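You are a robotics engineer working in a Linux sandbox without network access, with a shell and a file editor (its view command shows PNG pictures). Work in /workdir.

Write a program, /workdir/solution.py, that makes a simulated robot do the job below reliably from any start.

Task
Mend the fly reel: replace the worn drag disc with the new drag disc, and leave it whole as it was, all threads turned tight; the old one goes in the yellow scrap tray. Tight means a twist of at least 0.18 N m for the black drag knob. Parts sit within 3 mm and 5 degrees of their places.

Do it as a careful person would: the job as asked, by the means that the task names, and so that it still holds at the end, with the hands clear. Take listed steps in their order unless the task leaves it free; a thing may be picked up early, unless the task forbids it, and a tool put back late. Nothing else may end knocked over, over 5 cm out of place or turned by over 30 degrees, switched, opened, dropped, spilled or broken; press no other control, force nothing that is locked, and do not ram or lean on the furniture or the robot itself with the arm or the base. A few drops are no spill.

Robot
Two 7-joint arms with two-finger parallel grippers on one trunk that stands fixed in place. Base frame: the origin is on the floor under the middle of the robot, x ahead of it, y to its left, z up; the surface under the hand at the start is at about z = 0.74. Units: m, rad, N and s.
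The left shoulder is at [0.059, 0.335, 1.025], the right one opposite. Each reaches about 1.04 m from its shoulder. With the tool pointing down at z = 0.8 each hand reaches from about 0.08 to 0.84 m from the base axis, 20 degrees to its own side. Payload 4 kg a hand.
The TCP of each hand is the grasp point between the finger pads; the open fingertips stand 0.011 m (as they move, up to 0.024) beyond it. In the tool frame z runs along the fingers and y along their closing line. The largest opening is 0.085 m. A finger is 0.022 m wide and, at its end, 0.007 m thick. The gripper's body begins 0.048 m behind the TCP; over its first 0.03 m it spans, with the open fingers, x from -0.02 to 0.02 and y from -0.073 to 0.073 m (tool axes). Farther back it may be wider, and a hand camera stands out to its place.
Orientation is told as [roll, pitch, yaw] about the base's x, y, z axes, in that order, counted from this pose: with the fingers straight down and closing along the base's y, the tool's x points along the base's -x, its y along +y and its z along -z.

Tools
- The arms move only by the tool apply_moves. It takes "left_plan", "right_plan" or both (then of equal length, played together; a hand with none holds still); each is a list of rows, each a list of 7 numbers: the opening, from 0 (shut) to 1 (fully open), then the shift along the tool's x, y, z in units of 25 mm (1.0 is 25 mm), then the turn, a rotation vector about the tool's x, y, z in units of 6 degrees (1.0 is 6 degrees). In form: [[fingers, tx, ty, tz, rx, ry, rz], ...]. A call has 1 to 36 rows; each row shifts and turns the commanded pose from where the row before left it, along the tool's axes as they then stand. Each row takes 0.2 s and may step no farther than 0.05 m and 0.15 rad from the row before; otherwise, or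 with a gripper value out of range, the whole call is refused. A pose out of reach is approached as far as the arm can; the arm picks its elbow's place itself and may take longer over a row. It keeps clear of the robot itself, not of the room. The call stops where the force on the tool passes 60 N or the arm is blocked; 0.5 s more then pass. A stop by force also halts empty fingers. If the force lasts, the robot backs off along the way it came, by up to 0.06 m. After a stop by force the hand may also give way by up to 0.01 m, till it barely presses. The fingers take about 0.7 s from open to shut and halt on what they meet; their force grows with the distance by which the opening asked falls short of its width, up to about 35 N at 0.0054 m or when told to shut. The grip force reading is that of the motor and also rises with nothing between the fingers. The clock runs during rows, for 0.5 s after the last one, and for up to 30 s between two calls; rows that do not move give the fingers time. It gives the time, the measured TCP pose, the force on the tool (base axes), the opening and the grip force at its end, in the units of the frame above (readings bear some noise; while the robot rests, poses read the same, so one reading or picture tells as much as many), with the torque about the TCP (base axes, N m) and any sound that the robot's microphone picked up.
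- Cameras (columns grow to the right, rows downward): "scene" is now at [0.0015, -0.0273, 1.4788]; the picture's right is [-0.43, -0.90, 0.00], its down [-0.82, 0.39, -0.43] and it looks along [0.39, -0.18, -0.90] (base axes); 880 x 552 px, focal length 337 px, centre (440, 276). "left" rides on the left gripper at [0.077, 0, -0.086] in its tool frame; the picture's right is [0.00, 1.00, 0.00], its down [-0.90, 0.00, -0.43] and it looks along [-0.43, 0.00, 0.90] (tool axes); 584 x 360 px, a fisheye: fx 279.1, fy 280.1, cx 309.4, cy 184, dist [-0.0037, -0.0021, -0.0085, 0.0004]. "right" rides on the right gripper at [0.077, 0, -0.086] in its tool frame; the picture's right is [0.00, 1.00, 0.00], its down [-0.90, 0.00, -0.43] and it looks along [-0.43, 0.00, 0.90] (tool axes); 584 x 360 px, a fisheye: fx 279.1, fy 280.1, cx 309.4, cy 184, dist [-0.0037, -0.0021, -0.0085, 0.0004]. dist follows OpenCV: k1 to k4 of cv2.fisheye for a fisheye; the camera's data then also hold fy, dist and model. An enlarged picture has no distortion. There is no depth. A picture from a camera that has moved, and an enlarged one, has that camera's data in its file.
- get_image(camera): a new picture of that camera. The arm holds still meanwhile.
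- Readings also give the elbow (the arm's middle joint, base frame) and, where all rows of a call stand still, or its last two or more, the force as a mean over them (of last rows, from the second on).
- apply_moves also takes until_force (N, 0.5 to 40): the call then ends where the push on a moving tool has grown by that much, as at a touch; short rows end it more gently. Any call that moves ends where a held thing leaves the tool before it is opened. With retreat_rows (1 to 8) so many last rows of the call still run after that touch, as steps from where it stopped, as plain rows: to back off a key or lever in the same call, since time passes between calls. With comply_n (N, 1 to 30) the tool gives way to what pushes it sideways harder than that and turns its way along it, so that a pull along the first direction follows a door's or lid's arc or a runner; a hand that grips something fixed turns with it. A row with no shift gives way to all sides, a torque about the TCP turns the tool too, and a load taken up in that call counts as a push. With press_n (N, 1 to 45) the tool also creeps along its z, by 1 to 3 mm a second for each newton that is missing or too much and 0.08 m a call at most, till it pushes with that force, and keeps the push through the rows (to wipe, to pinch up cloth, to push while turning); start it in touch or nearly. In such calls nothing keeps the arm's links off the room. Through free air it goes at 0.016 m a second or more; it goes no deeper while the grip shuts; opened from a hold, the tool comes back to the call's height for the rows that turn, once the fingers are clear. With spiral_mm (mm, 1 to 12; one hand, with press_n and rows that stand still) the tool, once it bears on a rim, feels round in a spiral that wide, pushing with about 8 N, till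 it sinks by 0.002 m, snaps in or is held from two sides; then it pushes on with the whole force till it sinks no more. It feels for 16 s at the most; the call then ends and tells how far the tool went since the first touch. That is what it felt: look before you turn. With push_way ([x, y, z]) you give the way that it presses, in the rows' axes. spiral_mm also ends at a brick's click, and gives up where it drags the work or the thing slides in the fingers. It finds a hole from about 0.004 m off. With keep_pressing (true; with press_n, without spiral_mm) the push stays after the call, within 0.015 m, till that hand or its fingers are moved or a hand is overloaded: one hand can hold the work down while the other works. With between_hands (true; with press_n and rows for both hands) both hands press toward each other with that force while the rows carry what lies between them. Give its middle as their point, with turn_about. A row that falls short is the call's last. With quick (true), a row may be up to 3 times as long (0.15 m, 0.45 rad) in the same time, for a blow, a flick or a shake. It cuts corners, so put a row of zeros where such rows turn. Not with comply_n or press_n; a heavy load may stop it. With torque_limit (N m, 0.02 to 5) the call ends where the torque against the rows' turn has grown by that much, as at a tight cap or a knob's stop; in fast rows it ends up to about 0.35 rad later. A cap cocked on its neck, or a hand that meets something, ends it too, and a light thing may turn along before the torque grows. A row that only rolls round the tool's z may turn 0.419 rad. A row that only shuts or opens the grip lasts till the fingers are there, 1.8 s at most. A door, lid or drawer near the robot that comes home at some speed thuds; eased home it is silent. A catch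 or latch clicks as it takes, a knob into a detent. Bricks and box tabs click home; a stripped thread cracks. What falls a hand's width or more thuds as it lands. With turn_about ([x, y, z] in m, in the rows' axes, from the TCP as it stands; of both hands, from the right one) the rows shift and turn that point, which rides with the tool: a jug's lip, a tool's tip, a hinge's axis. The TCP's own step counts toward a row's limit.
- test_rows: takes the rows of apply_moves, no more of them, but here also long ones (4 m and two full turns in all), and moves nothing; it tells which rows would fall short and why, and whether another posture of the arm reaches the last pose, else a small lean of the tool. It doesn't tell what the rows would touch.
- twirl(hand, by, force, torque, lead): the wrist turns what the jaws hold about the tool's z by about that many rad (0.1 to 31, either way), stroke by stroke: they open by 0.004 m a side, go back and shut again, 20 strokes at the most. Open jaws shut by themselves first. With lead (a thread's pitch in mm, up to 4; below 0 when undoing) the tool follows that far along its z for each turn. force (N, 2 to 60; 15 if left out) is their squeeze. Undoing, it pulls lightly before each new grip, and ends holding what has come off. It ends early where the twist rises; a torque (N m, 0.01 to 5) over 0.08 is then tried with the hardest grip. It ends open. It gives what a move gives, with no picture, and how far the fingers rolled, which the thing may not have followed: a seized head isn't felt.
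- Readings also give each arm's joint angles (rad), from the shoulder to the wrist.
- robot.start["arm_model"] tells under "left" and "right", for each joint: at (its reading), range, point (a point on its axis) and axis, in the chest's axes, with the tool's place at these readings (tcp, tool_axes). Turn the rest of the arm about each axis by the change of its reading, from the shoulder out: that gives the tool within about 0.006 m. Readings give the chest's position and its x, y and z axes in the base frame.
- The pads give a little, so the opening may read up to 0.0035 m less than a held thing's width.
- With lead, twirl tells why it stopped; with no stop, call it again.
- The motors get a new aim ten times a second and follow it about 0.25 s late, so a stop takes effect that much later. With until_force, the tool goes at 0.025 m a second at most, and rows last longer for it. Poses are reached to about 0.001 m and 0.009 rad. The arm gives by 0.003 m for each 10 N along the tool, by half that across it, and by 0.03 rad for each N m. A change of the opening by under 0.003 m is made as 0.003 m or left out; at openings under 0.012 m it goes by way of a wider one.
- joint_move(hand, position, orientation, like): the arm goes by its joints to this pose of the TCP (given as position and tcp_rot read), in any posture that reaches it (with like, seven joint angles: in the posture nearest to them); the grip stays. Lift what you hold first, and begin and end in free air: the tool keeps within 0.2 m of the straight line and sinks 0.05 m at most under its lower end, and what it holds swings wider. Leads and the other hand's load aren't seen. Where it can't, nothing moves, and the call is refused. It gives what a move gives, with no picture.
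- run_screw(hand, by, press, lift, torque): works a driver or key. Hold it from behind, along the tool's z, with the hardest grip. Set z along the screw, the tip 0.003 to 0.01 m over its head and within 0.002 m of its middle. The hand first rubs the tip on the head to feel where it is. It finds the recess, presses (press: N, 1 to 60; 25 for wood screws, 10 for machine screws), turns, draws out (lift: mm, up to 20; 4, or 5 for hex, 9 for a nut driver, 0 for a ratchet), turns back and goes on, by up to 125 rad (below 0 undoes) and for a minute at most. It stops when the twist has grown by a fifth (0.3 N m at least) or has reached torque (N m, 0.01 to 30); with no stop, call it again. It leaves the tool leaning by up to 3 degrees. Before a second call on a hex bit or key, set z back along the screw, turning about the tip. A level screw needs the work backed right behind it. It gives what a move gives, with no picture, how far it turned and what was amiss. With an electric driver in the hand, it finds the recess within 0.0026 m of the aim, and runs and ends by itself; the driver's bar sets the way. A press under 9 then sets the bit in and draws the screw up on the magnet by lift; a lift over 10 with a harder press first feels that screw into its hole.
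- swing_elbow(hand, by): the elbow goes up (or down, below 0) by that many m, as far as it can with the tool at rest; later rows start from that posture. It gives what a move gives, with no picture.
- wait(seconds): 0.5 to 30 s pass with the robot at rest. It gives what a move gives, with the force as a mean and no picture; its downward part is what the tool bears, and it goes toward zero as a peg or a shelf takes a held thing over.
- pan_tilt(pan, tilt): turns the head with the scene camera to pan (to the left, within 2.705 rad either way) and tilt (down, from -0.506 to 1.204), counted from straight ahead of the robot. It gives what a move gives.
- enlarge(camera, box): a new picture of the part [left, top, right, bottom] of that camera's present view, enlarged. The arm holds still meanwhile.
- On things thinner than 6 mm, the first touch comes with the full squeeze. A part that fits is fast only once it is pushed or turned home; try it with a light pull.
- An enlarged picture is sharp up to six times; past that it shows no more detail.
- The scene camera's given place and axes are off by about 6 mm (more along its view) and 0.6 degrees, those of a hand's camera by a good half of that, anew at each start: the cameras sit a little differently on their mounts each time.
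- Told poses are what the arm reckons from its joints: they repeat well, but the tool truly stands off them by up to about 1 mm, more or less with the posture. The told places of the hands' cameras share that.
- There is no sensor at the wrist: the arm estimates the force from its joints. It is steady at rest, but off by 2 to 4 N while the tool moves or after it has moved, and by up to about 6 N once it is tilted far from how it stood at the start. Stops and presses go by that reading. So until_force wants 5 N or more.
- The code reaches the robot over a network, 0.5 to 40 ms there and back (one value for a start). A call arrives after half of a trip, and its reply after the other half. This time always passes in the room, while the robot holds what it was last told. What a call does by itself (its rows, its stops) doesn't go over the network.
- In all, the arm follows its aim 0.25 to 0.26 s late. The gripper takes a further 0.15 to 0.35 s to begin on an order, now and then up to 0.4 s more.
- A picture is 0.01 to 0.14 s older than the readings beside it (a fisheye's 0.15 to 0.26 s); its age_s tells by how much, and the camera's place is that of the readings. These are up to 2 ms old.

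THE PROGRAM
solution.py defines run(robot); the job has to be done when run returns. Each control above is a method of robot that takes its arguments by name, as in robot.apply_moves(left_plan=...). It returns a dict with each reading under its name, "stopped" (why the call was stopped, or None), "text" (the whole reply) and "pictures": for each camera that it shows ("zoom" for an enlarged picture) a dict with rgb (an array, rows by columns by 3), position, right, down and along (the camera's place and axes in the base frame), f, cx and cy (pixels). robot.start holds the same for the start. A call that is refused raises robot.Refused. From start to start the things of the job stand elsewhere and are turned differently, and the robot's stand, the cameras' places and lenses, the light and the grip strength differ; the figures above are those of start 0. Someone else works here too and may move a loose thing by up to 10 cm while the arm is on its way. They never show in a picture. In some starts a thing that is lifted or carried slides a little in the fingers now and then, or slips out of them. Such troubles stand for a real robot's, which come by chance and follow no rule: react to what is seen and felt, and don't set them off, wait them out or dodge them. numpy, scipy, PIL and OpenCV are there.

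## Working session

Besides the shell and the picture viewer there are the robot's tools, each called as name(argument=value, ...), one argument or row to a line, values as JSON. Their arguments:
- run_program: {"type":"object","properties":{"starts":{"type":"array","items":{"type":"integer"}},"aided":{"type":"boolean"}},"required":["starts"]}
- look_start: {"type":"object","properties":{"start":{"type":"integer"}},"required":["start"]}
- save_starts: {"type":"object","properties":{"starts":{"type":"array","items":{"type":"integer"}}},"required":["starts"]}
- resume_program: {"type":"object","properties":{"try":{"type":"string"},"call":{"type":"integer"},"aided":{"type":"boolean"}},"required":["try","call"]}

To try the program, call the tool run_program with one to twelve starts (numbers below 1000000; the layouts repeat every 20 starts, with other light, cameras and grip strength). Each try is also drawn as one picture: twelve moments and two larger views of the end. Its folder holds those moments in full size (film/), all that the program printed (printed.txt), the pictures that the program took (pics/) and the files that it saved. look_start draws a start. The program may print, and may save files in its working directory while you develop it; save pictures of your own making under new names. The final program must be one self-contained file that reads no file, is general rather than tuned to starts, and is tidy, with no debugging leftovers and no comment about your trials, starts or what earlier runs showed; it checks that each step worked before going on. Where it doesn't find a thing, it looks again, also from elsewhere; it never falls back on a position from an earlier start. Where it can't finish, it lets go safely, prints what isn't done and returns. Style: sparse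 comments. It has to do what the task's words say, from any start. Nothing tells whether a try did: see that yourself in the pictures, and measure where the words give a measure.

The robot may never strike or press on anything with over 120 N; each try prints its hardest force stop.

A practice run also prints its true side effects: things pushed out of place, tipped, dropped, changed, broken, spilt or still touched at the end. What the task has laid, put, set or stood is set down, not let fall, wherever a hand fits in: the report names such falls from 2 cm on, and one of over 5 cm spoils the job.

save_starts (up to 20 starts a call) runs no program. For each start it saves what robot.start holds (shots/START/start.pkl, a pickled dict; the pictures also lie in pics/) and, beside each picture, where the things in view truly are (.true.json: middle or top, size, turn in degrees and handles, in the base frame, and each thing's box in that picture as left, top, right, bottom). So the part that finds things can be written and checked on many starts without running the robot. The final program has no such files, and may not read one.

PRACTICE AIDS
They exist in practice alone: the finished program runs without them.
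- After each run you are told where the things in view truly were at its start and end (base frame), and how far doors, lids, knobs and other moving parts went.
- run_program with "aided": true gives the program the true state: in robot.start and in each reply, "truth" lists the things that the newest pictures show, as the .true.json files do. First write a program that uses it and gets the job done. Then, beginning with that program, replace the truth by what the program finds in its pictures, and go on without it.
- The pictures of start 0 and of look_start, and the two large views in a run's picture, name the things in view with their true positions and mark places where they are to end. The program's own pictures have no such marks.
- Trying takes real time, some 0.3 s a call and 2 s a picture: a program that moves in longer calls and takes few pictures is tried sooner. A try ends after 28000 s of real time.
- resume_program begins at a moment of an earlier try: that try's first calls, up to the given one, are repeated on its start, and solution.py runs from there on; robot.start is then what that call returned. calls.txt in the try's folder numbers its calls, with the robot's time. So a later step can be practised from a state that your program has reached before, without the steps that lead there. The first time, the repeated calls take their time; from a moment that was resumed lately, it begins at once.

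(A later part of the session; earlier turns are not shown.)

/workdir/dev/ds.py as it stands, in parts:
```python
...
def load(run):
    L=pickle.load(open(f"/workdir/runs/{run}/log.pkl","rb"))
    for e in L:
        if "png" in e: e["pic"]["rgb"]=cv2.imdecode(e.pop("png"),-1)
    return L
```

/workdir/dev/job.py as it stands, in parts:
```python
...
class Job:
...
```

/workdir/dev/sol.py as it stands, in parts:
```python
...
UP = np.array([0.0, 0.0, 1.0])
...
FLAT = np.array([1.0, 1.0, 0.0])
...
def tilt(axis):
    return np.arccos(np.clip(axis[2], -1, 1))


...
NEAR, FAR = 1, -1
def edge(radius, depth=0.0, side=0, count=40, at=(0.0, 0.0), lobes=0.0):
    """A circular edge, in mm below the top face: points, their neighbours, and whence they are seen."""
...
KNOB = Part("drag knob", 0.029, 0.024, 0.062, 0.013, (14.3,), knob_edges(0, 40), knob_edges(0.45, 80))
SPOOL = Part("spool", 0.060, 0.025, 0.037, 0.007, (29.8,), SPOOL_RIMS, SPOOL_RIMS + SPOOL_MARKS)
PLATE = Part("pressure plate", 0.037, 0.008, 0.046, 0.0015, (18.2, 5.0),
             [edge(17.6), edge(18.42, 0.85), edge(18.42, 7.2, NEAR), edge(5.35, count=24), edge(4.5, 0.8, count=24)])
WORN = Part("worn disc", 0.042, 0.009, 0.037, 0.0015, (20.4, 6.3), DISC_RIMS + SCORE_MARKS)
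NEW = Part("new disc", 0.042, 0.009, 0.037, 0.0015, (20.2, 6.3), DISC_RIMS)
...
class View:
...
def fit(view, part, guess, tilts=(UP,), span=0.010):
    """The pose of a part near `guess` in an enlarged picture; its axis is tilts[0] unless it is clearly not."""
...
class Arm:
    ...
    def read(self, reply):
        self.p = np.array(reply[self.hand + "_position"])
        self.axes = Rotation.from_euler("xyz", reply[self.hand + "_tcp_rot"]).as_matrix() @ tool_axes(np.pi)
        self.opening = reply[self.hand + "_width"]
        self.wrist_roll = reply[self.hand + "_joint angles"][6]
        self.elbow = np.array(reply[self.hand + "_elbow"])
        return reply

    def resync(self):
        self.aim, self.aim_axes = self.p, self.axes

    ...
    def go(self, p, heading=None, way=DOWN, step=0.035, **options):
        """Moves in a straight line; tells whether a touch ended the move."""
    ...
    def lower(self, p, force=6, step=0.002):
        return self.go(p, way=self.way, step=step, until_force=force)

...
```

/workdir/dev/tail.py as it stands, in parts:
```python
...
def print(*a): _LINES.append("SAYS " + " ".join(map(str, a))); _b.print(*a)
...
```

```bash
cd /workdir && cat dev/job.py
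```

```text
# The job

class Job:
    def __init__(self, robot):
        self.robot = robot
        self.arms = [Arm(robot, "left"), Arm(robot, "right")]
        self.table = TABLE
        self.scene_error = np.zeros(3)
        self.place = {}
        self.axis = self.heading = self.tray = self.spin = None
        self.held = self.grasp = None
        self.blocked = []

    # Looking

    def overviews(self):
        """The table as the head sees it, first ahead and then to either side."""
        for pan in (0.0, 0.4, -0.4):
            self.robot.pan_tilt(pan=pan, tilt=0.9)
            centre = over(0.6 * ahead(pan), 0.01)
            self.wide = View(self.robot.get_image(camera="scene")["pictures"]["scene"], self.scene_error)
            yield self.from_head(centre + [[x, y, 0] for x in (-0.32, 0.32) for y in (-0.42, 0.42)]), centre

    def from_head(self, points):
        return View(self.robot.enlarge(camera="scene", box=self.wide.box(points))["pictures"]["zoom"], self.scene_error)

    def stand_back(self):
        for arm in self.arms:
            arm.rest()

    def find_rectangle(self, name, colour, size):
        self.stand_back()
        for view, centre in self.overviews():
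            found = ColourMap(view, centre, 0.42).rectangle(colour, size)
            if found:
                return found
        raise GiveUp(f"the {name} is not in sight")

    def search_table(self, part):
        self.stand_back()
        for view, centre in self.overviews():
            for lead in circles(view, part, centre, 0.42, self.levels(part), 6):
                close = self.from_head(plane(lead, 0.06, 0.12).reshape(-1, 3))
                if fit(close, part, lead).score > GOOD_FIT:
                    return lead
        raise GiveUp(f"the {part.name} is not in sight")

    def search_nearby(self, part):
        arm, last = self.arm, self.place[part]
        for height in (TRAVEL, TRAVEL + 0.08):
            arm.rise(TABLE + height, step=0.03)
            for lead in circles(arm.picture(), part, last, 0.2, self.levels(part)):
                pose = arm.examine(part, lead, TILTS)
                if pose:
                    return pose.top
        return self.search_table(part)

    def levels(self, part):
        return self.table + part.height + np.arange(0.004, part.seat + 0.01, 0.011)

    def locate(self, part, goal=None):
        """Brings the fittest hand over the part and measures its pose."""
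        for _ in range(7):
            guess = self.place[part]
            arm = self.take_arm(guess, guess if goal is None else goal)
            arm.hover(guess, *arm.posture(guess, self.clear_heading(part)))
            pose = arm.examine(part, guess, span=0.016) or arm.examine(part, guess, TILTS)
            if pose is None:
                self.place[part] = self.search_nearby(part)
            elif not arm.calibrated:
                self.place[part] = arm.calibrate(part, pose.top)
            else:
                self.place[part] = pose.top
                if apart(pose.top, guess) < 0.012:
                    return pose
        raise GiveUp(f"the {part.name} cannot be made out")

    def tray_near(self, p):
        found = ColourMap(self.arm.picture(), over(p, TRAY_RIM - 0.004), 0.22).rectangle("yellow", TRAY_SIZE)
        return found and found[0]

    def check_grasp(self):
        """Measures how the part lies in the fingers; tells whether it could be seen."""
        arm, part, (top, axes, _) = self.arm, self.held, self.grasp
        tilts = arm.axes @ turn(np.outer([0, -0.3, 0.3, -0.6, 0.6], [0, 1, 0])) @ axes[:, 2]
        pose = arm.examine(part, arm.p + arm.axes @ top, tilts)
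        self.feel()
        if pose:
            self.note_grasp(part, pose)
        return pose is not None

    def note_grasp(self, part, pose):
        arm = self.arm
        self.held, self.grasp = part, Pose((pose.top - arm.p) @ arm.axes, arm.axes.T @ pose.axes, pose.score)

    def feel(self):
        if abs(self.arm.opening - self.held.width) > 0.005:
            raise Trouble(f"the {self.held.name} is not in the fingers")

    # Choosing

    def take_arm(self, place, goal):
        def effort(arm):
            here, there = arm.stretch(over(place)), arm.stretch(over(goal))
            return max(here, REACH), max(here, there, 0.69) + 0.01 * (arm is not self.arm)

        arm = min(self.arms, key=effort)
        if arm is not self.arm:
            self.arm.rest()
        self.arm = arm
        return arm

    def for_other_arm(self, goal, reach):
        own = self.arm.stretch(over(goal))
        return own > reach and min(arm.stretch(over(goal)) for arm in self.arms) < own - 0.01

    def on_spindle(self, p):
        return apart(p, self.axis) < 0.006

    def clear_heading(self, part):
        """A heading at which the fingers miss what stands round the part."""
        p = self.place[part]
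        obstacles = [(point, 0.0) for point in self.blocked]
        if not self.on_spindle(p):
            obstacles += [(place, other.width / 2) for other, place in self.place.items() if other is not part]
            obstacles += [(self.axis, FRAME.width / 2)]
            rod = self.axis + ROD * ahead(self.heading)
            obstacles += [(rod + y * ahead(self.heading + np.pi / 2), 0.012) for y in np.linspace(-0.08, 0.08, 9)]

        def room(offset):
            gaps = [apart(finger, centre) - radius
                    for finger in fingers(part, p, self.heading + offset) for centre, radius in obstacles]
            return min(gaps + [0.02]) - 0.003 * abs(offset)

        limit = 0.6 if self.on_spindle(p) else 1.5
        return self.heading + max(np.arange(-limit, limit + 0.01, 0.3), key=room)

    def free_spot(self):
        view, centre = next(self.overviews())
        colours = ColourMap(view, over(centre, 0.0), 0.42)
        stretch = np.maximum(*(arm.stretch(over(colours.grid)) for arm in self.arms))
        cost = np.linalg.norm(colours.grid - (self.axis - 0.13 * ahead(self.heading)), axis=-1)
        cost += 20 * np.maximum(0.06 - colours.clearance(), 0) + 10 * np.maximum(stretch - 0.69, 0)
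        return colours.grid.reshape(-1, 3)[cost.argmin()] * FLAT + self.table * UP

    def upright(self, heading):
        """Heading and way of the fingers that stand the held part upright, the spool turned as it was."""
        axes = self.grasp.axes
        if self.held is SPOOL:
            heading = self.spin - bearing(tool_axes(0.0) @ swing(axes[:, 2], DOWN) @ axes[:, 0])
        return heading, swing(tool_axes(heading) @ axes[:, 2], UP) @ DOWN

    # Handling

    def pick(self, part, pose):
        arm = self.arm
        heading, way = arm.posture(pose.top, self.clear_heading(part))
        if tilt(pose.axes[:, 2]) > 0.1 and way is DOWN:
            way = -pose.axes[:, 2]
        corner = 0.011 * np.linalg.norm(np.cross(way, pose.axes[:, 2]))
        foot = pose.top - part.height * pose.axes[:, 2]
        target = foot + (part.bite + corner) * pose.axes[:, 2] - fingertip(part.width) * way
        arm.jaws(part.width + 0.016)
        arm.go(target - (part.height - part.bite + 0.012) * way, heading, way)
        if arm.lower(target, force=8, step=0.005) and arm.p[2] > target[2] + 0.0025:
            self.blocked += fingers(part, pose.top, heading)
            raise Trouble(f"a finger met something beside the {part.name}")
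        arm.jaws(0.0)
        if abs(arm.opening - part.width) > 0.004:
            arm.jaws(part.width + 0.016)
            raise Trouble(f"the fingers missed the {part.name}")
        self.note_grasp(part, pose)
        self.blocked = []

    def foot(self):
        """Where the foot of the held part is."""
        return self.arm.p + self.arm.axes @ (self.grasp.top - self.held.height * self.grasp.axes[:, 2])

    def lift(self):
        self.arm.rise(self.arm.p[2] + self.table + CARRY - self.foot()[2])

    def carry(self, foot, heading, way):
        offset = tool_axes(heading, way) @ (self.grasp.top - self.held.height * self.grasp.axes[:, 2])
        self.arm.go(self.arm.drawn_in(foot - offset, way), heading, way)
        self.feel()

    def release(self):
        arm, part = self.arm, self.held
        self.place[part] = arm.p + arm.axes @ self.grasp.top
        self.held = None
        arm.jaws(part.width + 0.012)
        arm.go(arm.aim - 0.03 * arm.way, way=arm.way, step=0.015)

    def set_down(self, spot, heading, way):
        self.carry(spot + 0.015 * UP, heading, way)
        if not self.arm.lower(self.arm.aim - 0.025 * UP, force=5) or self.foot()[2] > spot[2] + 0.013:
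            raise Trouble(f"the {self.held.name} found no rest")
        self.release()

    def park(self):
        spot = self.free_spot()
        self.carry(spot + CARRY * UP, *self.upright(self.heading))
        self.check_grasp()
        self.set_down(spot, *self.upright(self.heading))

    def scrap(self):
        arm = self.arm
        if self.for_other_arm(self.tray, REACH + 0.04):
            return self.park()
        heading, way = arm.posture(over(self.tray, 0.03), 0.0, lean=0.15)
        self.carry(over(self.tray - 0.055 * ahead(heading), CARRY), heading, way)
        tray = self.tray_near(self.tray)
        if tray is None or apart(tray, self.tray) > 0.03:
            self.tray = self.find_rectangle("scrap tray", "yellow", TRAY_SIZE)[0] if tray is None else tray
            raise Trouble("the scrap tray stands elsewhere")
        self.tray = tray
        spot = (tray - 0.008 * ahead(heading)) * FLAT + (self.table + TRAY_FLOOR) * UP
        self.carry(spot + 0.04 * UP, heading, way)
        self.set_down(spot, heading, way)

    def find_spindle(self, beneath):
        level = beneath.seat + beneath.height
        guess = self.axis * FLAT + (self.table + level) * UP
        view = self.arm.picture(guess, beneath.width / 2 + 0.010)
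        pose = fit(view, beneath, guess)
        if pose.score < GOOD_FIT or np.abs(pose.top - guess).max() > 0.004:
            raise Trouble(f"the {beneath.name} is not seen in its place")
        return spindle_tip(view, pose.top + (SPINDLE - level) * UP)

    def mount(self):
        arm, part = self.arm, self.held
        heading, way = self.upright(self.heading)
        if self.for_other_arm(self.axis, REACH) or tilt(-way) > 0.2 or abs(wrap(heading - self.heading)) > 0.65:
            return self.park()
        self.carry(over(self.axis - 0.035 * ahead(heading), CARRY + 0.01), heading, way)
        tip = self.find_spindle(BENEATH[part])
        self.carry(tip + 0.009 * UP, heading, way)
        if not self.check_grasp() or tilt(-self.upright(heading)[1]) > 0.2:
            return self.park()
        arm.aim = arm.p
        self.carry(tip + 0.004 * UP, *self.upright(heading))
        seat = tip[2] - SPINDLE + (THREAD if part is KNOB else part.seat)
        arm.lower(arm.aim - (self.foot()[2] - seat + 0.006) * UP)
        self.feel()
        if self.foot()[2] > seat + 0.002:
            arm.feel_around()
            self.feel()
        if self.foot()[2] > seat + 0.002:
            raise Trouble(f"the {part.name} did not go on the spindle")
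        self.release()

    def recover(self):
        arm = self.arm
        arm.read(self.robot.wait(seconds=0.5))
        if self.held and abs(arm.opening - self.held.width) > 0.005:
            self.place[self.held] = self.last_seen()
            self.held = None
        if not self.held:
            arm.rise(TABLE + TRAVEL)

    def last_seen(self):
        return self.arm.p * FLAT + (self.table + self.held.height + 0.005) * UP

    # Steps

    def bring(self, part, deliver, done, goal=None):
        """Fetches and delivers a part until it is seen where it belongs."""
        for _ in range(10):
            try:
                if not self.held:
                    pose = self.locate(part, goal)
                    if done(part, pose):
                        return pose
                    if part is SPOOL and self.spin is None:
                        self.spin = bearing(pose.axes[:, 0])
                    if part is KNOB and self.on_spindle(pose.top):
                        self.unscrew(pose)
                    else:
                        self.pick(part, pose)
                self.lift()
                deliver()
            except Trouble as trouble:
                print(f"Trying again: {trouble}")
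                self.recover()
        raise GiveUp(f"the {part.name} could not be brought to its place")

    def parked(self, part, pose):
        return apart(pose.top, self.axis) > 0.1

    def scrapped(self, part, pose):
        tray = self.tray_near(pose.top)
        return tray is not None and apart(tray, pose.top) < 0.05 and pose.top[2] < self.table + TRAY_RIM

    def seated(self, part, pose):
        gap = pose.top[2] - part.height - self.table - part.seat
        turned = part is SPOOL and abs(wrap(bearing(pose.axes[:, 0]) - self.spin)) > 0.3
        return (apart(pose.top, self.axis) < 0.003 and tilt(pose.axes[:, 2]) < 0.08 and not turned
                and gap < (THREAD - KNOB.seat if part is KNOB else 0.0) + 0.0025)

    def twirl(self, pose, direction, **options):
        arm = self.arm
        arm.jaws(KNOB.width + 0.016)
        target = pose.top + KNOB_GRIP * UP
        arm.go(target + 0.02 * UP, self.heading)
        if arm.lower(target, force=8, step=0.005):
            raise Trouble("a finger met the drag knob")
        return arm.twirl(by=13 * direction, lead=direction, force=30, **options)

    def unscrew(self, pose):
        for _ in range(6):
            if "come off" in self.twirl(pose, -1):
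                self.arm.jaws(0.0)
                return self.note_grasp(KNOB, pose._replace(top=self.arm.p - KNOB_GRIP * UP))
            pose = self.locate(KNOB)
            if not self.on_spindle(pose.top):
                return self.pick(KNOB, pose)
        raise GiveUp("the drag knob does not come off")

    def tighten(self):
        for _ in range(10):
            pose = self.bring(KNOB, self.mount, self.seated, self.axis)
            try:
                if "torque asked" in self.twirl(pose, 1, torque=TORQUE):
                    if self.locate(KNOB).top[2] < self.table + KNOB.seat + KNOB.height + 0.0015:
                        return
                    self.bring(KNOB, self.park, self.parked)
            except Trouble as trouble:
                print(f"Trying again: {trouble}")
                self.recover()
        raise GiveUp("the drag knob does not come tight")

    def survey(self):
        middle, self.heading = self.find_rectangle("reel stand", "blue", STAND_SIZE)
        self.axis = middle + STAND_AXIS * ahead(self.heading)
        self.place[KNOB] = over(self.axis, KNOB.seat + KNOB.height)
        top = self.bring(KNOB, None, lambda part, pose: True).top
        self.table = top[2] - KNOB.seat - KNOB.height
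        self.scene_error = (top - self.axis) * FLAT
        self.axis = top
        for part in (SPOOL, PLATE, WORN):
            self.place[part] = top * FLAT + (self.table + part.seat + part.height) * UP
        self.place[NEW] = self.search_table(NEW)
        self.tray = self.find_rectangle("scrap tray", "yellow", TRAY_SIZE)[0]

    def steps(self):
        yield "find the reel, the new disc and the tray", self.survey
        for part in (KNOB, SPOOL, PLATE):
            yield f"take off the {part.name}", lambda part=part: self.bring(part, self.park, self.parked)
        yield "scrap the worn disc", lambda: self.bring(WORN, self.scrap, self.scrapped, self.tray)
        for part in (NEW, PLATE, SPOOL):
            yield f"put on the {part.name}", lambda part=part: self.bring(part, self.mount, self.seated, self.axis)
        yield "screw the drag knob tight", self.tighten

    def withdraw(self):
        try:
            if self.held:
                self.lift()
                self.park()
            self.stand_back()
        except (Trouble, self.robot.Refused) as trouble:
            print(f"The hands are not clear: {trouble}")


def run(robot):
    job = Job(robot)
    steps = list(job.steps())
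    try:
        while steps:
            steps[0][1]()
            steps.pop(0)
        print("The reel has its new drag disc and the knob is tight.")
    except (GiveUp, Trouble, robot.Refused) as reason:
        print(f"Stopped, as {reason}. Not done: " + "; ".join(name for name, _ in steps))
    job.withdraw()
```

```bash
cd /workdir && cat dev/tail.py dev/mk.sh dev/tr.sh dev/t11.py dev/ds.py dev/ov.py dev/sheet.py; ls; ls dev
```

```text
# ---- development wrapper
import pickle as _pk, time as _tm
np.set_printoptions(precision=4, suppress=True, linewidth=220)
LOG, TAG, _LINES = [], [""], []
import builtins as _b, sys as _s
def _where():
    f, n = _s._getframe(2), []
    while f and f.f_code.co_name != "run":
        if f.f_code.co_name not in ("<lambda>", "picture", "examine", "play", "go", "call", "bring"): n.append(f.f_code.co_name)
        f = f.f_back
    return ">".join(n[::-1])
def _p(text): _LINES.append(text)
def print(*a): _LINES.append("SAYS " + " ".join(map(str, a))); _b.print(*a)
class _Robot:
    def __init__(s, r): s._r = r; s.start = r.start; s.Refused = r.Refused; s.last = r.start
    def __getattr__(s, name):
        f = getattr(s._r, name)
        def call(**k):
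            rep = f(**k); TAG[0] = _where()
            if "clock" in rep: s.last = rep
            if rep.get("pictures"):
                hand = k.get("camera"); l = s.last
                e = dict(tag=TAG[0], cam=hand, box=k.get("box"), pic=list(rep["pictures"].values())[0], truth=rep.get("truth"), t=l["clock"])
                if hand in ("left", "right"):
                    e.update(hand=hand, p=np.array(l[hand+"_position"]), R=Rotation.from_euler("xyz", l[hand+"_tcp_rot"]).as_matrix() @ tool_axes(np.pi), w=l[hand+"_width"])
                LOG.append(e); _p(f"   pic {len(LOG)-1} {hand} {k.get('box','')} {TAG[0]}")
            elif name != "wait" and "clock" in rep:
                h = k.get("hand") or ("left" if "left_plan" in k else "right")
                opts = {a: b for a, b in k.items() if not a.endswith("_plan") and a != "hand"}
                extra = {a: b for a, b in rep.items() if not a.startswith(("left_", "right_", "chest", "head", "stop")) and "allow" not in a and a not in ("text", "clock", "truth", "pictures")}
                _p(f"{rep['clock']:.1f} {TAG[0]} {name if name != 'apply_moves' else ''} {h[0]} {opts or ''} p{np.array(rep[h+'_position'])} rot{rep[h+'_tcp_rot']} w{rep[h+'_width']} F{rep[h+'_wrist_force']} q3,7 {rep[h+'_joint angles'][2]} {rep[h+'_joint angles'][6]} ey {rep[h+'_elbow'][1]:.2f} {(rep['stopped'] or '')[:110]} {str(extra)[:200] if extra else ''}")
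            return rep
        return call
_fit = fit
_NAMES = {"drag knob": "black drag knob", "spool": "gold reel spool", "pressure plate": "brass pressure plate", "worn disc": "worn drag disc", "new disc": "new drag disc"}
def fit(view, part, guess, tilts=(UP,), span=0.010):
    t0 = _tm.process_time(); pose = _fit(view, part, guess, tilts, span)
    e = LOG[-1]; e.setdefault("fits", []).append(dict(part=part.name, guess=guess, tilts=np.array(tilts), span=span, top=pose.top, axes=pose.axes, score=pose.score, eye=view.eye))
    t = [t for t in e["truth"] or [] if t["name"] == _NAMES.get(part.name)]
    err = "err %s tilt %s" % (np.round((pose.top-[*t[0]["centre"][:2], t[0]["foot_top_z"][0]+part.height])*1e3, 1), t[0]["tilt"]) if t else ""
    _p(f"   fit {part.name} n{len(tilts)} score {pose.score:.2f} top {pose.top} d {np.round((pose.top-guess)*1e3,1)} tilt {np.degrees(np.arccos(min(1,pose.axes[2,2]))):.1f} spin {np.degrees(bearing(pose.axes[:,0])):.0f} {err} cpu {_tm.process_time()-t0:.1f}")
    return pose
_tip = spindle_tip
def spindle_tip(view, guess):
    t = _tip(view, guess); LOG[-1]["tip"] = t
    sc = support(view, gradients(view.rgb, 1.5), visible(TIP, view, t, np.eye(3)), t, np.eye(3))[0]
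    _p(f"   tip {t} d {np.round((t-guess)*1e3,1)} score {sc:.2f}"); return t
_cal = Arm.calibrate
def calibrate(self, part, top):
    r = _cal(self, part, top); _p(f"   calibrated {self.hand} {self.camera_error*1e3} -> {r}"); return r
Arm.calibrate = calibrate
_run = run
def run(robot):
    try:
        _run(_Robot(robot))
    finally:
        for e in LOG:
            e["pic"] = dict(e["pic"]); e["png"] = cv2.imencode(".png", e["pic"].pop("rgb"), [cv2.IMWRITE_PNG_COMPRESSION, 1])[1]
        _pk.dump(LOG, open("log.pkl", "wb"))
        open("trace.txt", "w").write("\n".join(_LINES))
cd /workdir; if [ "$1" = pure ]; then cat dev/sol.py dev/job.py > solution.py; else cat dev/sol.py dev/job.py dev/tail.py > solution.py; fi; python3 -c "import solution"; rm -rf __pycache__
# usage: tr.sh RUN PATTERN BEFORE AFTER
sed -e 's/ q3,7.*ey [-0-9.]*//' -e "s/stopped in row \([0-9]*\) ([a-z ]*): the force on the tool changed.*/TOUCH\1/" -e "s/stopped in row \([0-9]*\) ([a-z ]*): /STOP\1 /" -e "s/{'until_force': \([0-9]\)}/uf\1/" -e 's/ rot\[[^]]*\]//' -e 's/ cpu.*//' -e 's/  */ /g' -e "s/{'press_n[^}]*}/spiral/" -e 's/^ pic \([0-9]*\) .*/@\1/' -e "s/{'by[^}]*}//" /workdir/runs/$1/trace.txt | awk '/^@/{printf "%s",$0; next}{print}' | cut -c1-${W:-170} | grep -E -B$3 -A$4 -m${M:-99} "$2"
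import sys,glob; sys.path.insert(0,'dev')
from ds import *; from ov import *
np.set_printoptions(precision=2, suppress=True, linewidth=200)
G={}
for d in sorted(glob.glob('runs/015*'))+['runs/014_start3','runs/014_start7']:
    L=load(d[5:])
    for i,e in enumerate(L):
        for f in e.get('fits',[]):
            if f['part']!='pressure plate' or f['score']<0.45: continue
            t=[t for t in e['truth'] if t['name']==NAME['plate']]
            if not t: continue
            P=np.array([*t[0]['centre'][:2],t[0]['foot_top_z'][0]+0.008])
            v=View(e['pic']); v.eye=f['eye']; a=fit(v,PLATE,f['guess'],f['tilts'],f['span'])
            k='held' if 'grasp' in e['tag'] else 'reel' if 'spindle' in e['tag'] else 'on' if P[2]>0.78 else 'off'
            G.setdefault(k,[]).append([*(a.top-P)*1e3,a.score,np.degrees(tilt(a.axes[:,2])),(a.top-f['top'])[2]*1e3])
for k,x in G.items():
    x=np.array(x); print(k,len(x),'min',x.min(0),'med',np.median(x,0),'max',x.max(0))
import pickle, numpy as np, cv2
def load(run):
    L=pickle.load(open(f"/workdir/runs/{run}/log.pkl","rb"))
    for e in L:
        if "png" in e: e["pic"]["rgb"]=cv2.imdecode(e.pop("png"),-1)
    return L
import sys; sys.path.insert(0,'/workdir/dev')
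import numpy as np, cv2
from sol import *
def overlay(view, edges, top, axes, im=None, col=(255,0,0)):
    im = np.ascontiguousarray(view.rgb.copy()) if im is None else im
    e=visible(edges,view,top,axes)
    for p in view.project(top+e[:,:3]@axes.T): cv2.circle(im,(int(round(p[0]*8)),int(round(p[1]*8))),12,col,-1,cv2.LINE_AA,3)
    return im
PARTS=dict(knob=KNOB,spool=SPOOL,plate=PLATE,worn=WORN,new=NEW)
NAME = dict(knob="black drag knob", spool="gold reel spool", plate="brass pressure plate", worn="worn drag disc", new="new drag disc", frame="fly reel frame")
import sys; sys.path.insert(0,'/workdir/dev')
from ds import *
import cv2
def sheet(ims, n, size=440, out='/tmp/m.png', labels=None):
    tiles=[]
    for i,im in enumerate(ims):
        s=size/max(im.shape[:2]); t=cv2.resize(im,None,fx=s,fy=s,interpolation=cv2.INTER_AREA if s<1 else cv2.INTER_CUBIC)
        if t.ndim==2: t=np.dstack([t]*3)
        t=np.ascontiguousarray(t)
        if labels: cv2.putText(t,str(labels[i]),(4,14),0,0.5,(255,255,255),1)
        tiles.append(t)
    h=max(t.shape[0] for t in tiles); w=max(t.shape[1] for t in tiles)
    W=np.zeros((h*((len(tiles)+n-1)//n),w*n,3),np.uint8)
    for i,t in enumerate(tiles): W[(i//n)*h:(i//n)*h+t.shape[0],(i%n)*w:(i%n)*w+t.shape[1]]=t
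    cv2.imwrite(out,W[...,::-1])
if __name__=="__main__":
    L=load(sys.argv[1]); idx=[int(a) for a in sys.argv[3:]]
    sheet([L[i]['pic']['rgb'] for i in idx],int(sys.argv[2]),labels=[f"{i} {L[i]['tag']}" for i in idx])
dev
pics
runs
shots
solution.py
start0
aided.py
bias.py
col.py
ds.py
geo.py
geo2.py
geo3.py
job.py
job0.py
lib0.py
mk.sh
mont.py
mounts.py
ov.py
sheet.py
sol.py
t1.py
t10.py
t11.py
t2.py
t3.py
t4.py
t5.py
t6.py
t7.py
t8.py
t9.py
tail.py
tr.sh
v0.py
v1.py
```

```bash
cd /workdir && cat > dev/t12.py <<'EOF'
import sys,glob; sys.path.insert(0,'dev')
from ds import *; from ov import *
import sol
np.set_printoptions(precision=2, suppress=True, linewidth=200)
D=[]
for d in sorted(glob.glob('runs/015*'))+['runs/014_start3','runs/014_start7']:
    L=load(d[5:])
    for i,e in enumerate(L):
        for f in e.get('fits',[]):
            if f['part']!='pressure plate' or f['score']<0.45: continue
            t=[t for t in e['truth'] if t['name']==NAME['plate']]
            if not t: continue
            P=np.array([*t[0]['centre'][:2],t[0]['foot_top_z'][0]+0.008])
            v=View(e['pic']); v.eye=f['eye']
            k='held' if 'grasp' in e['tag'] else 'reel' if 'spindle' in e['tag'] else 'on' if P[2]>0.78 else 'off'
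            D.append((k,v,f,P,d[5:],i))
print(len(D))
M=dict(
 a=[edge(17.67), edge(18.5, 0.85), edge(18.5, 7.2, NEAR), edge(5.37, count=24), edge(4.52, 0.8, count=24)],
 b=[edge(17.7), edge(18.5, 0.8), edge(18.5, 7.2, NEAR), edge(5.3, count=24), edge(4.5, 0.8, count=24)],
 c=[edge(17.7), edge(18.55, 0.85), edge(18.55, 7.2, NEAR), edge(5.4, count=24), edge(4.55, 0.8, count=24)],
)
for name,m in M.items():
    PLATE.rough=PLATE.exact=np.vstack(m); G={}
    for k,v,f,P,r,i in D:
        a=fit(v,PLATE,f['guess'],f['tilts'],f['span'])
        G.setdefault(k,[]).append([*(a.top-P)*1e3,a.score,np.degrees(tilt(a.axes[:,2]))])
        if abs(a.top[2]-P[2])>0.0028: print('  ',r,i,k,G[k][-1])
    print(name)
    for k,x in G.items():
        x=np.array(x); print(k,len(x),'min',x.min(0),'med',np.median(x,0),'max',x.max(0))
EOF
time python3 dev/t12.py
```

```text
114
   015_start2 27 held [np.float64(-0.17249950764453015), np.float64(0.6890022409889451), np.float64(3.280056188312508), np.float64(0.7309331893920898), np.float64(6.300312870182791)]
   015_start21 28 held [np.float64(1.6616415955944541), np.float64(0.20486693387192223), np.float64(2.8307223587762387), np.float64(0.7118893265724182), np.float64(0.20658283911872166)]
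   015_start21 45 off [np.float64(2.4127868751693815), np.float64(-0.3221382301193121), np.float64(2.8373064908420176), np.float64(0.7250888347625732), np.float64(0.0)]
   015_start6 47 held [np.float64(-1.0946902343393905), np.float64(-0.9413146935085132), np.float64(4.693848133463074), np.float64(0.6846714019775391), np.float64(9.76728925977138)]
a
on 30 min [-1.55 -1.66 -0.13  0.53  0.  ] med [0.02 0.38 0.81 0.59 0.  ] max [2.61 1.81 2.56 0.65 0.  ]
held 30 min [-2.17 -0.94 -0.25  0.68  0.  ] med [-0.1   0.21  1.12  0.72  0.13] max [1.66 1.32 4.69 0.76 9.77]
off 32 min [-1.78 -1.24  0.06  0.63  0.  ] med [-0.27  0.41  0.53  0.7   0.  ] max [2.44 1.74 2.84 0.78 0.  ]
reel 22 min [-1.39 -1.62  0.28  0.54  0.  ] med [0.04 0.39 0.74 0.59 0.  ] max [2.35 2.01 2.44 0.64 0.  ]
   015_start2 27 held [np.float64(-0.1828648631175822), np.float64(0.6876070572574833), np.float64(3.2578104137930275), np.float64(0.7251933217048645), np.float64(6.323092302581151)]
   015_start6 47 held [np.float64(-1.0681119537722106), np.float64(-0.9772135824443196), np.float64(4.7419872547552755), np.float64(0.6754422187805176), np.float64(9.636506388768836)]
b
on 30 min [-1.57 -1.67 -0.18  0.53  0.  ] med [-0.02  0.39  0.65  0.59  0.  ] max [2.61 1.82 2.36 0.65 0.  ]
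held 30 min [-2.22 -0.98 -0.27  0.67  0.  ] med [-0.12  0.2   1.08  0.71  0.13] max [1.64 1.33 4.74 0.75 9.64]
off 32 min [-1.8  -1.22  0.03  0.63  0.  ] med [-0.28  0.41  0.49  0.69  0.  ] max [2.41 1.74 2.66 0.78 0.  ]
reel 22 min [-1.42 -1.64  0.05  0.53  0.  ] med [0.02 0.37 0.62 0.58 0.  ] max [2.31 2.01 2.29 0.63 0.  ]
   015_start2 27 held [np.float64(-0.38454274752586226), np.float64(0.70524543543099), np.float64(2.9802075949850737), np.float64(0.7318653464317322), np.float64(6.272159472824458)]
   015_start6 47 held [np.float64(-1.217977845041851), np.float64(-0.889791516499483), np.float64(4.5222740735013645), np.float64(0.6860595345497131), np.float64(9.62797605570804)]
c
on 30 min [-1.66 -1.66 -0.34  0.53  0.  ] med [-0.1   0.43  0.46  0.59  0.  ] max [2.52 1.8  2.25 0.65 0.  ]
held 30 min [-2.36 -0.89 -0.55  0.68  0.  ] med [-0.27  0.16  0.83  0.72  0.13] max [1.46 1.33 4.52 0.76 9.63]
off 32 min [-1.89 -1.24 -0.39  0.63  0.  ] med [-0.37  0.39  0.04  0.7   0.  ] max [2.32 1.71 2.42 0.78 0.  ]
reel 22 min [-1.48 -1.62  0.04  0.54  0.  ] med [-0.04  0.39  0.39  0.59  0.  ] max [2.28 1.99 2.09 0.64 0.  ]
real	2m51.794s
user	2m58.198s
sys	0m3.171s
```

```bash
cd /workdir && python3 - <<'EOF'
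s=open('dev/sol.py').read()
s=s.replace("[edge(17.6), edge(18.42, 0.85), edge(18.42, 7.2, NEAR), edge(5.35, count=24), edge(4.5, 0.8, count=24)]","[edge(17.7), edge(18.55, 0.85), edge(18.55, 7.2, NEAR), edge(5.4, count=24), edge(4.55, 0.8, count=24)]")
open('dev/sol.py','w').write(s)
EOF
W=230 sh dev/tr.sh 015_start9 "^48[6-9]|^49[0-9]|^50[0-9]|^51[0-9]|^52[0-5]" 1 1 | head -70; cat dev/mounts.py; python3 dev/mounts.py 015 | grep -i knob
```

```text
@49 fit spool n1 score 0.71 top [ 0.5482 -0.0504 0.8021] d [ 0.1 0.4 -0.2] tilt 0.0 spin 8 err [0.2 1.6 0.1] tilt 0
486.6 tighten>locate>hover l p[ 0.3944 -0.071 0.8655] w0.072 F[2.4, 1.2, -0.2] 
@50 fit drag knob n1 score 0.73 top [ 0.419 -0.0682 0.7645] d [-0.1 -0.3 -0. ] tilt 0.0 spin 148 err [-0. 1.8 0.5] tilt 0
489.6 tighten>pick>jaws l p[ 0.3945 -0.0712 0.8651] w0.0454 F[1.5, 1.3, 1.4] 
490.7 tighten>pick l p[ 0.4191 -0.0682 0.7999] w0.0454 F[0.1, 0.7, 1.6] 
492.2 tighten>pick>lower l uf8 p[ 0.4195 -0.0683 0.7775] w0.0454 F[0.6, 1.7, 0.4] 
493.6 tighten>pick>jaws l p[ 0.4195 -0.0682 0.7772] w0.0292 F[0.9, 1.8, 1.0] 
495.3 tighten>lift>rise l p[ 0.4197 -0.0679 0.8572] w0.0292 F[0.7, 1.5, 0.0] 
496.4 tighten>mount>carry l p[ 0.513 -0.056 0.8664] w0.0292 F[0.4, 1.7, 1.3] 
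@51 fit spool n1 score 0.67 top [ 0.5483 -0.0504 0.803 ] d [0.8 0.1 1.1] tilt 0.0 spin 8 err [0.3 1.6 1. ] tilt 0
 tip [ 0.5485 -0.0503 0.812 ] d [0.2 0.1 0. ] score 0.55
499.1 tighten>mount>carry l p[ 0.5491 -0.0503 0.8577] w0.0288 F[-0.5, 1.3, -1.2] 
@52 fit drag knob n5 score 0.66 top [ 0.5476 -0.0504 0.8446] d [-0.9 -0.2 -0.3] tilt 0.1 spin 118 err [-0.4 0.6 0.6] tilt 0
501.6 tighten>mount>carry l p[ 0.5501 -0.0504 0.853 ] w0.0288 F[1.2, 1.2, 0.4] 
503.6 tighten>mount>lower l uf6 p[ 0.5505 -0.0509 0.846 ] w0.0288 F[1.5, 2.6, 0.9] TOUCH7
504.6 tighten>mount>release>jaws l p[ 0.5505 -0.0509 0.8458] w0.0407 F[1.6, 2.4, 0.4] 
505.7 tighten>mount>release l p[ 0.5504 -0.0504 0.8761] w0.0407 F[1.1, 1.3, -0.1] 
506.6 tighten>locate>hover l p[ 0.5246 -0.0544 0.9034] w0.0407 F[1.9, 2.5, -0.7] 
@53 fit drag knob n1 score 0.25 top [ 0.5663 -0.0475 0.8313] d [16.8 3.5 -1.4] tilt 0.0 spin 81 err [ 7.3 2.5 16.3] tilt 61
--
@59 fit drag knob n7 score 0.18 top [0.5954 0.0306 0.7637] d [-0. 1.6 -4.2] tilt 0.0 spin 113 err [ 36.4 80.6 -51.3] tilt 61
514.6 tighten>locate>search_nearby>rise l p[ 0.5246 -0.0547 0.9446] w0.0407 F[1.1, 2.0, -1.3] 
@60@61 fit drag knob n7 score 0.44 top [ 0.6318 -0.1943 0.831 ] d [ 0.4 -5.3 -2.9] tilt 0.0 spin -166 err [ 72.8 -144.3 16. ] tilt 61
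520.9 tighten>locate>take_arm>rest l p[0.3507 0.38 0.999 ] w0.0407 F[0.2, 1.8, -0.8] 
524.2 tighten>locate>hover r p[ 0.6098 -0.1845 0.9009] w0.054 F[-1.9, -0.3, 0.0] 
@62 fit drag knob n1 score 0.16 top [ 0.6407 -0.2067 0.8204] d [ 8.9 -12.4 -10.6] tilt 0.0 spin 10 err [ 81.7 -156.7 5.4] tilt 61
import sys,re,glob,numpy as np
np.set_printoptions(precision=1, suppress=True, linewidth=200, sign='+', floatmode='fixed')
vec=lambda s:np.array([float(x) for x in s.replace(',',' ').split()])
for r in sys.argv[1:]:
  for d in sorted(glob.glob(f'/workdir/runs/{r}*')):
    T=open(d+'/trace.txt').read().split('\n'); ax=None
    for i,l in enumerate(T):
        if 'calibrated' in l and ax is None: ax=vec(re.search(r'-> \[([^]]*)',l)[1])
        if l.startswith('   tip'):
            tip=vec(re.search(r'tip \[([^]]*)',l)[1]); td=vec(re.search(r' d \[([^]]*)',l)[1]); ts=l.split()[-1]; out=[]
            for m in T[i+1:i+9]:
                if m.startswith('   fit'): top=vec(re.search(r'top \[([^]]*)',m)[1]); name=m.split()[1]; off=top-p; tl=re.search(r'tilt (\S+)',m)[1]
                q=re.search(r' p\[([^]]*)',m)
                if q:
                    p=vec(q[1]); hand=re.search(r' ([lr]) ',m)[1]
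                    if 'lower' in m or 'feel_around' in m or 'release>jaws' in m: out.append(('low' if 'lower' in m else 'spi' if 'feel' in m else 'rel',(p+off-tip)[:2]*1e3,round((p[2]+off[2]-tip[2])*1e3+dict(new=25,pressure=17,spool=9,drag=-21)[name],1)))
                    elif not out: pre=p
                if m.startswith('SAYS') or 'release' in m: break
            if out: print(d[-10:].split('t')[-1].ljust(3),hand,name[:5].ljust(5),'tip-ax',(tip-ax)[:2]*1e3,'d',td[:2],ts,'pre',(pre+off-tip)[:2]*1e3,*[f"{a} {b} z{c}" for a,b,c in out if a!='rel'])
```

```bash
cd /workdir && W=260 sh dev/tr.sh 015_start0 "tighten" 0 1 | tail -42; sed -n 205,240p runs/015_start9/calls.txt | cut -c1-200
```

```text
606.7 tighten>locate>hover l p[0.3888 0.1057 0.8653] w0.0721 F[1.0, -1.8, -1.0] 
@64 fit drag knob n1 score 0.63 top [0.4112 0.0941 0.7639] d [-0.1 -0.1 0.1] tilt 0.0 spin 170 err [ 0.2 0.1 -0.1] tilt 0
609.7 tighten>pick>jaws l p[0.3891 0.1055 0.8651] w0.0452 F[0.7, -0.3, -0.9] 
610.7 tighten>pick l p[0.4109 0.0936 0.7994] w0.0452 F[1.2, -0.5, 0.6] 
612.2 tighten>pick>lower l uf8 p[0.4116 0.094 0.7762] w0.0452 F[0.6, -1.0, -0.3] 
613.4 tighten>pick>jaws l p[0.4113 0.094 0.7769] w0.0287 F[0.7, -0.6, -0.4] 
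615.1 tighten>lift>rise l p[0.4112 0.0936 0.8562] w0.0287 F[0.3, -0.5, -0.5] 
616.2 tighten>mount>carry l p[0.4949 0.0483 0.8669] w0.0287 F[0.3, 0.3, -0.9] 
@65 fit spool n1 score 0.67 top [0.5268 0.0324 0.8024] d [0.9 0. 0.9] tilt 0.0 spin -28 err [0.8 0.4 0.4] tilt 0
--
618.8 tighten>mount>carry l p[0.5269 0.0319 0.8571] w0.0287 F[-0.1, 0.4, -1.1] 
@66 fit drag knob n5 score 0.62 top [0.5271 0.0331 0.8453] d [0.2 1.1 1.2] tilt 0.2 spin 97 err [0.1 1.1 0.3] tilt 0
621.3 tighten>mount>carry l p[0.5273 0.0312 0.8516] w0.0287 F[-0.2, -0.8, -1.1] 
623.3 tighten>mount>lower l uf6 p[0.5263 0.032 0.8453] w0.0287 F[0.6, -1.4, -0.8] TOUCH7
624.4 tighten>mount>release>jaws l p[0.5274 0.031 0.8454] w0.0408 F[0.0, -1.3, -1.1] 
625.5 tighten>mount>release l p[0.5268 0.0313 0.8752] w0.0408 F[0.9, -2.5, -1.1] 
626.4 tighten>locate>hover l p[0.5036 0.0446 0.9021] w0.0408 F[1.7, -1.4, -1.2] 
@67 fit drag knob n1 score 0.63 top [0.5261 0.0328 0.8317] d [ 0.1 -0.2 -0.9] tilt 0.0 spin -85 err [ 0.1 0.8 -0.3] tilt 0
629.1 tighten>twirl>jaws l p[0.5038 0.0446 0.9023] w0.0449 F[1.0, -0.7, -0.8] 
630.0 tighten>twirl l p[0.5267 0.0332 0.8644] w0.0449 F[0.2, -0.1, 0.6] 
631.4 tighten>twirl>lower l uf8 p[0.5267 0.0329 0.8449] w0.0449 F[0.9, -0.4, 0.4] 
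692.9 tighten>twirl>twirl twirl l  p[0.5259 0.0325 0.8435] w0.0428 F[1.4, -0.5, 1.0] {'fingers rolled': 13.003, 'strokes': 6}
694.3 tighten>locate>hover l p[0.503 0.0447 0.9016] w0.0428 F[0.1, -0.1, -0.8] 
@68 fit drag knob n1 score 0.64 top [0.526 0.0328 0.8298] d [-0.1 0. -1.9] tilt 0.0 spin 71 err [ 0. 0.8 -0.2] tilt 0
697.2 tighten>twirl>jaws l p[0.5032 0.0445 0.9014] w0.0456 F[0.2, -0.6, -0.6] 
698.1 tighten>twirl l p[0.526 0.0326 0.8627] w0.0456 F[0.1, -0.4, 0.4] 
699.4 tighten>twirl>lower l uf8 p[0.5261 0.0329 0.842 ] w0.0456 F[0.3, -0.3, -0.8] 
760.4 tighten>twirl>twirl twirl l  p[0.5262 0.032 0.8407] w0.0435 F[1.2, -0.5, -0.7] {'fingers rolled': 13.003, 'strokes': 6}
761.7 tighten>locate>hover l p[0.5041 0.0451 0.8997] w0.0435 F[1.2, -1.3, -1.0] 
@69 fit drag knob n1 score 0.65 top [0.5263 0.0327 0.8277] d [ 0.2 -0. -2.1] tilt 0.0 spin -97 err [ 0.3 0.7 -0.3] tilt 0
764.0 tighten>twirl>jaws l p[0.5042 0.0451 0.8998] w0.0435 F[1.0, -1.4, -1.0] 
765.0 tighten>twirl l p[0.5265 0.0325 0.8608] w0.0435 F[0.4, -1.5, -1.2] 
766.5 tighten>twirl>lower l uf8 p[0.5266 0.0322 0.8404] w0.0435 F[0.8, -0.3, 0.1] 
825.1 tighten>twirl>twirl twirl l  p[0.5256 0.0325 0.8401] w0.0428 F[0.0, -0.3, -0.8] the twist at the wrist rose to the torque asked for {'fingers rolled': 11.798, 'strokes': 6}
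828.4 tighten>locate>hover l p[0.504 0.0443 0.8975] w0.0428 F[1.2, 0.1, -1.3] 
@70 fit drag knob n1 score 0.65 top [0.5264 0.0328 0.8257] d [ 0.2 0.1 -2. ] tilt 0.0 spin 175 err [ 0.4 0.8 -0.3] tilt 0
205 473.5 s enlarge
206 474.9 s apply_moves
207 480.0 s apply_moves
208 481.1 s apply_moves
209 482.1 s apply_moves
210 482.8 s apply_moves
211 483.7 s apply_moves
212 484.7 s wait
213 484.8 s enlarge
214 486.6 s apply_moves
215 487.7 s wait
216 487.7 s enlarge
217 489.6 s apply_moves
218 490.7 s apply_moves
219 492.2 s apply_moves
220 493.6 s apply_moves
221 495.3 s apply_moves
222 496.4 s apply_moves
223 497.4 s wait
224 497.5 s enlarge
225 499.1 s apply_moves
226 500.1 s wait
227 500.2 s enlarge
228 501.6 s apply_moves
229 503.6 s apply_moves
230 504.6 s apply_moves
231 505.7 s apply_moves
232 506.6 s apply_moves
233 507.7 s wait
234 507.7 s enlarge
235 508.5 s enlarge
236 509.5 s get_image
237 509.8 s enlarge
238 510.8 s enlarge
239 511.7 s enlarge
240 512.7 s enlarge
```

```bash
cd /workdir && cat > dev/res.py <<'EOF'

# ---- resume harness
def _job(robot, **k):
    st = dict(robot.start); st["pictures"] = {h: robot._r.get_image(camera=h)["pictures"][h] for h in ("left", "right")}
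    robot.start = st
    job = Job(robot)
    for arm, e in zip(job.arms, k["errors"]):
        if e is not None: arm.camera_error = np.array(e) / 1000; arm.calibrated = True
    job.arm = job.arms[k.get("arm", 0)]; job.arm.way = job.arm.axes[:, 2]
    job.arms[1 - k.get("arm", 0)].resting = True
    job.axis = np.array(k["axis"]); job.table = job.axis[2] - KNOB.seat - KNOB.height
    job.heading = np.radians(k["heading"]); job.tray = np.array([*k["tray"], 0.75])
    for part in (SPOOL, PLATE, NEW): job.place[part] = job.axis * FLAT + (job.table + part.seat + part.height) * UP
    job.place[WORN] = job.tray
    return job
def _truth(job, name="black drag knob"):
    r = job.robot._r.get_image(camera=job.arm.hand)
    t = [t for t in r.get("truth") or [] if t["name"] == name]
    return f"c{np.array(t[0]['centre'])} z{t[0]['foot_top_z']} tilt {t[0]['tilt']}" if t else "unseen"
S9 = dict(errors=[(2.27,-1.42,-3.05), (-3.5,-2.13,5.8)], axis=(0.5473,-0.0502,0.8257), heading=7, tray=(0.651,-0.252))
EOF
cat > dev/x1.py <<'EOF'
def _run(robot):
    job = _job(robot, **S9); arm = job.arm; arm.grip = 0.0
    print("start", _truth(job), _truth(job, "gold reel spool"))
    base = np.array([0.5491, -0.0513, 0.8530])
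    h0 = arm.heading
    about = [-0.0011, 0, 0.037]
    for off in [(0,0),(1,0),(0,1.5),(-2,0),(0,-2.5),(3,0)]:
        arm.go(base + [*np.array(off)/1000, 0.004], h0); arm.go(base + [*np.array(off)/1000, 0], h0)
        arm.lower(arm.aim - 0.012 * UP)
        print("off", off, "touch", arm.p, _truth(job))
        r = arm.read(robot.apply_moves(left_plan=[[0,0,0,0,0,0,0]]*2 + [[0,0,0,0,0,0,1.4]]*14, press_n=6, turn_about=about, torque_limit=0.15))
        arm.resync()
        print("  turned", arm.p, np.degrees(arm.heading-h0), r["left_wrist_force"], r["left_moment"], r["stopped"], r.get("sound"), _truth(job))
        z = arm.p[2]
        t = arm.go(arm.aim + 0.008 * UP, step=0.001, until_force=5)
        print("  pull", t, (arm.p[2]-z)*1e3, robot.last["left_wrist_force"], robot.last.get("sound"), _truth(job))
        if t:
            arm.go(arm.aim*FLAT + z*UP)
            r = arm.read(robot.apply_moves(left_plan=[[0,0,0,-0.001,0,0,-1.4]]*22, turn_about=about))
            arm.resync(); z = arm.p[2]
            t = arm.go(arm.aim + 0.008 * UP, step=0.001, until_force=5)
            print("  undone", t, (arm.p[2]-z)*1e3, robot.last["left_wrist_force"], robot.last.get("sound"), _truth(job))
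            if t: break
EOF
cat > dev/mkx.sh <<'EOF'
cd /workdir; cat dev/sol.py dev/job.py dev/tail.py dev/res.py dev/$1.py > solution.py; python3 -c "import solution"; rm -rf __pycache__
EOF
sh dev/mkx.sh x1
```

```text
(no output)
```

resume_program(
  try="015_start9",
  call=227,
  aided=true,
)

```text
start 9: the program ran to its end; ended at 596 s after 64 calls; force stops 0; side effects: reel knob is still touched; picture: runs/016_start9/film.png
truly, at the start (base frame, m): fly reel frame middle [0.561, -0.05, 0.774], turned -83.0 degrees; new drag disc middle [0.576, 0.134, 0.761], turned -90.0 degrees; gold reel spool middle [0.548, -0.052, 0.794], turned -83.0 degrees; black drag knob middle [0.548, -0.052, 0.814], turned -83.0 degrees; worn tray top [0.651, -0.252, 0.744], turned -107.0 degrees; reel parts board middle [0.611, 0.189, 0.751], turned -90.0 degrees; yellow scrap tray middle [0.651, -0.252, 0.751], turned -107.0 degrees; fly reel leaflet middle [0.848, 0.036, 0.873], turned -86.0 degrees; orange club t-shirt middle [0.689, -0.536, 0.779], its own corners (two of the hem, then the upper outer ends) [[0.593, -0.551, 0.746], [0.682, -0.569, 0.746], [0.762, -0.599, 0.745], [0.653, -0.454, 0.745]], the middle of its top edge [0.788, -0.499, 0.755], 21% lying open; shirt basket middle [0.69, -0.54, 0.772], turned -90.0 degrees
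truly, at the end (base frame, m): fly reel frame middle [0.561, -0.051, 0.774], turned -83.0 degrees; new drag disc middle [0.548, -0.052, 0.781], turned -90.0 degrees; brass pressure plate middle [0.548, -0.052, 0.79], turned -83.0 degrees; gold reel spool middle [0.547, -0.053, 0.794], turned -82.0 degrees; black drag knob middle [0.547, -0.053, 0.82], turned -140.0 degrees; worn drag disc middle [0.642, -0.254, 0.748], turned -83.0 degrees; worn tray top [0.651, -0.252, 0.744], turned -107.0 degrees; yellow scrap tray middle [0.651, -0.252, 0.751], turned -107.0 degrees; reel parts board middle [0.611, 0.189, 0.751], turned -90.0 degrees; fly reel leaflet middle [0.848, 0.036, 0.873], turned -86.0 degrees; orange club t-shirt middle [0.689, -0.536, 0.779], its own corners (two of the hem, then the upper outer ends) [[0.593, -0.551, 0.746], [0.682, -0.569, 0.746], [0.762, -0.599, 0.745], [0.653, -0.454, 0.745]], the middle of its top edge [0.788, -0.499, 0.755], 21% lying open; shirt basket middle [0.69, -0.54, 0.772], turned -90.0 degrees
start c[ 0.548 -0.051  0.832] z[0.82, 0.844] tilt 0 c[ 0.548 -0.052  0.794] z[0.777, 0.812] tilt 0
off (0, 0) touch [ 0.55   -0.0511  0.846 ] c[ 0.548 -0.052  0.82 ] z[0.808, 0.832] tilt 0
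  turned [ 0.5472 -0.0532  0.8457] -117.69672139892761 [-0.5, 1.6, 8.2] [0.02, 0.44, 0.14] None None c[ 0.548 -0.052  0.819] z[0.807, 0.831] tilt 0
  pull True 0.0 [-1.1, 0.7, 1.0] None c[ 0.548 -0.052  0.819] z[0.807, 0.831] tilt 0
  undone False 7.300000000000084 [1.6, 0.8, -1.9] None c[ 0.548 -0.054  0.827] z[0.815, 0.839] tilt 0
off (1, 0) touch [ 0.5503 -0.0515  0.8464] c[ 0.548 -0.053  0.82 ] z[0.808, 0.832] tilt 0
  turned [ 0.5471 -0.0541  0.8461] -117.69657815873875 [0.3, 0.6, 4.6] [0.07, 0.45, 0.07] None None c[ 0.548 -0.053  0.819] z[0.807, 0.831] tilt 0
  pull True 0.0 [-0.4, -0.1, -0.1] None c[ 0.548 -0.053  0.819] z[0.807, 0.831] tilt 0
  undone False 7.800000000000029 [0.7, 0.9, -0.2] None c[ 0.549 -0.055  0.828] z[0.816, 0.84] tilt 0
off (0, 1.5) touch [ 0.5492 -0.0492  0.8475] c[ 0.547 -0.051  0.821] z[0.809, 0.833] tilt 0
  turned [ 0.5467 -0.0534  0.8471] -117.5815568801487 [-1.1, 1.5, 6.0] [-0.14, 0.22, 0.18] None None c[ 0.547 -0.052  0.819] z[0.807, 0.831] tilt 0
  pull True 0.0 [0.2, 0.0, 0.3] None c[ 0.547 -0.052  0.819] z[0.807, 0.831] tilt 0
  undone False 7.70000000000004 [0.6, 2.6, -1.7] None c[ 0.547 -0.052  0.828] z[0.815, 0.84] tilt 0
off (-2, 0) touch [ 0.5475 -0.0517  0.8488] c[ 0.545 -0.053  0.821] z[0.809, 0.833] tilt 0
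  turned [ 0.5467 -0.053   0.8481] -117.29524987010805 [2.1, 3.4, 7.2] [-0.06, 0.3, 0.19] None None c[ 0.547 -0.053  0.819] z[0.807, 0.831] tilt 0
  pull True 0.0 [2.6, 2.4, 1.6] None c[ 0.547 -0.053  0.819] z[0.807, 0.831] tilt 0
  undone False 7.70000000000004 [0.3, 2.3, -0.6] None c[ 0.546 -0.053  0.828] z[0.815, 0.84] tilt 0
off (0, -2.5) touch [ 0.5484 -0.0539  0.8496] c[ 0.547 -0.055  0.821] z[0.809, 0.833] tilt 0
  turned [ 0.5472 -0.0568  0.8496] -117.58178606364875 [-0.4, 2.9, 7.2] [-0.4, 0.21, 0.05] None None c[ 0.547 -0.057  0.821] z[0.809, 0.833] tilt 0
  pull True 0.49999999999994493 [2.1, 2.7, 0.1] None c[ 0.547 -0.053  0.82 ] z[0.808, 0.832] tilt 0
  undone True 1.1999999999999789 [-0.1, 1.4, 3.5] None c[ 0.547 -0.053  0.82 ] z[0.807, 0.832] tilt 1
```

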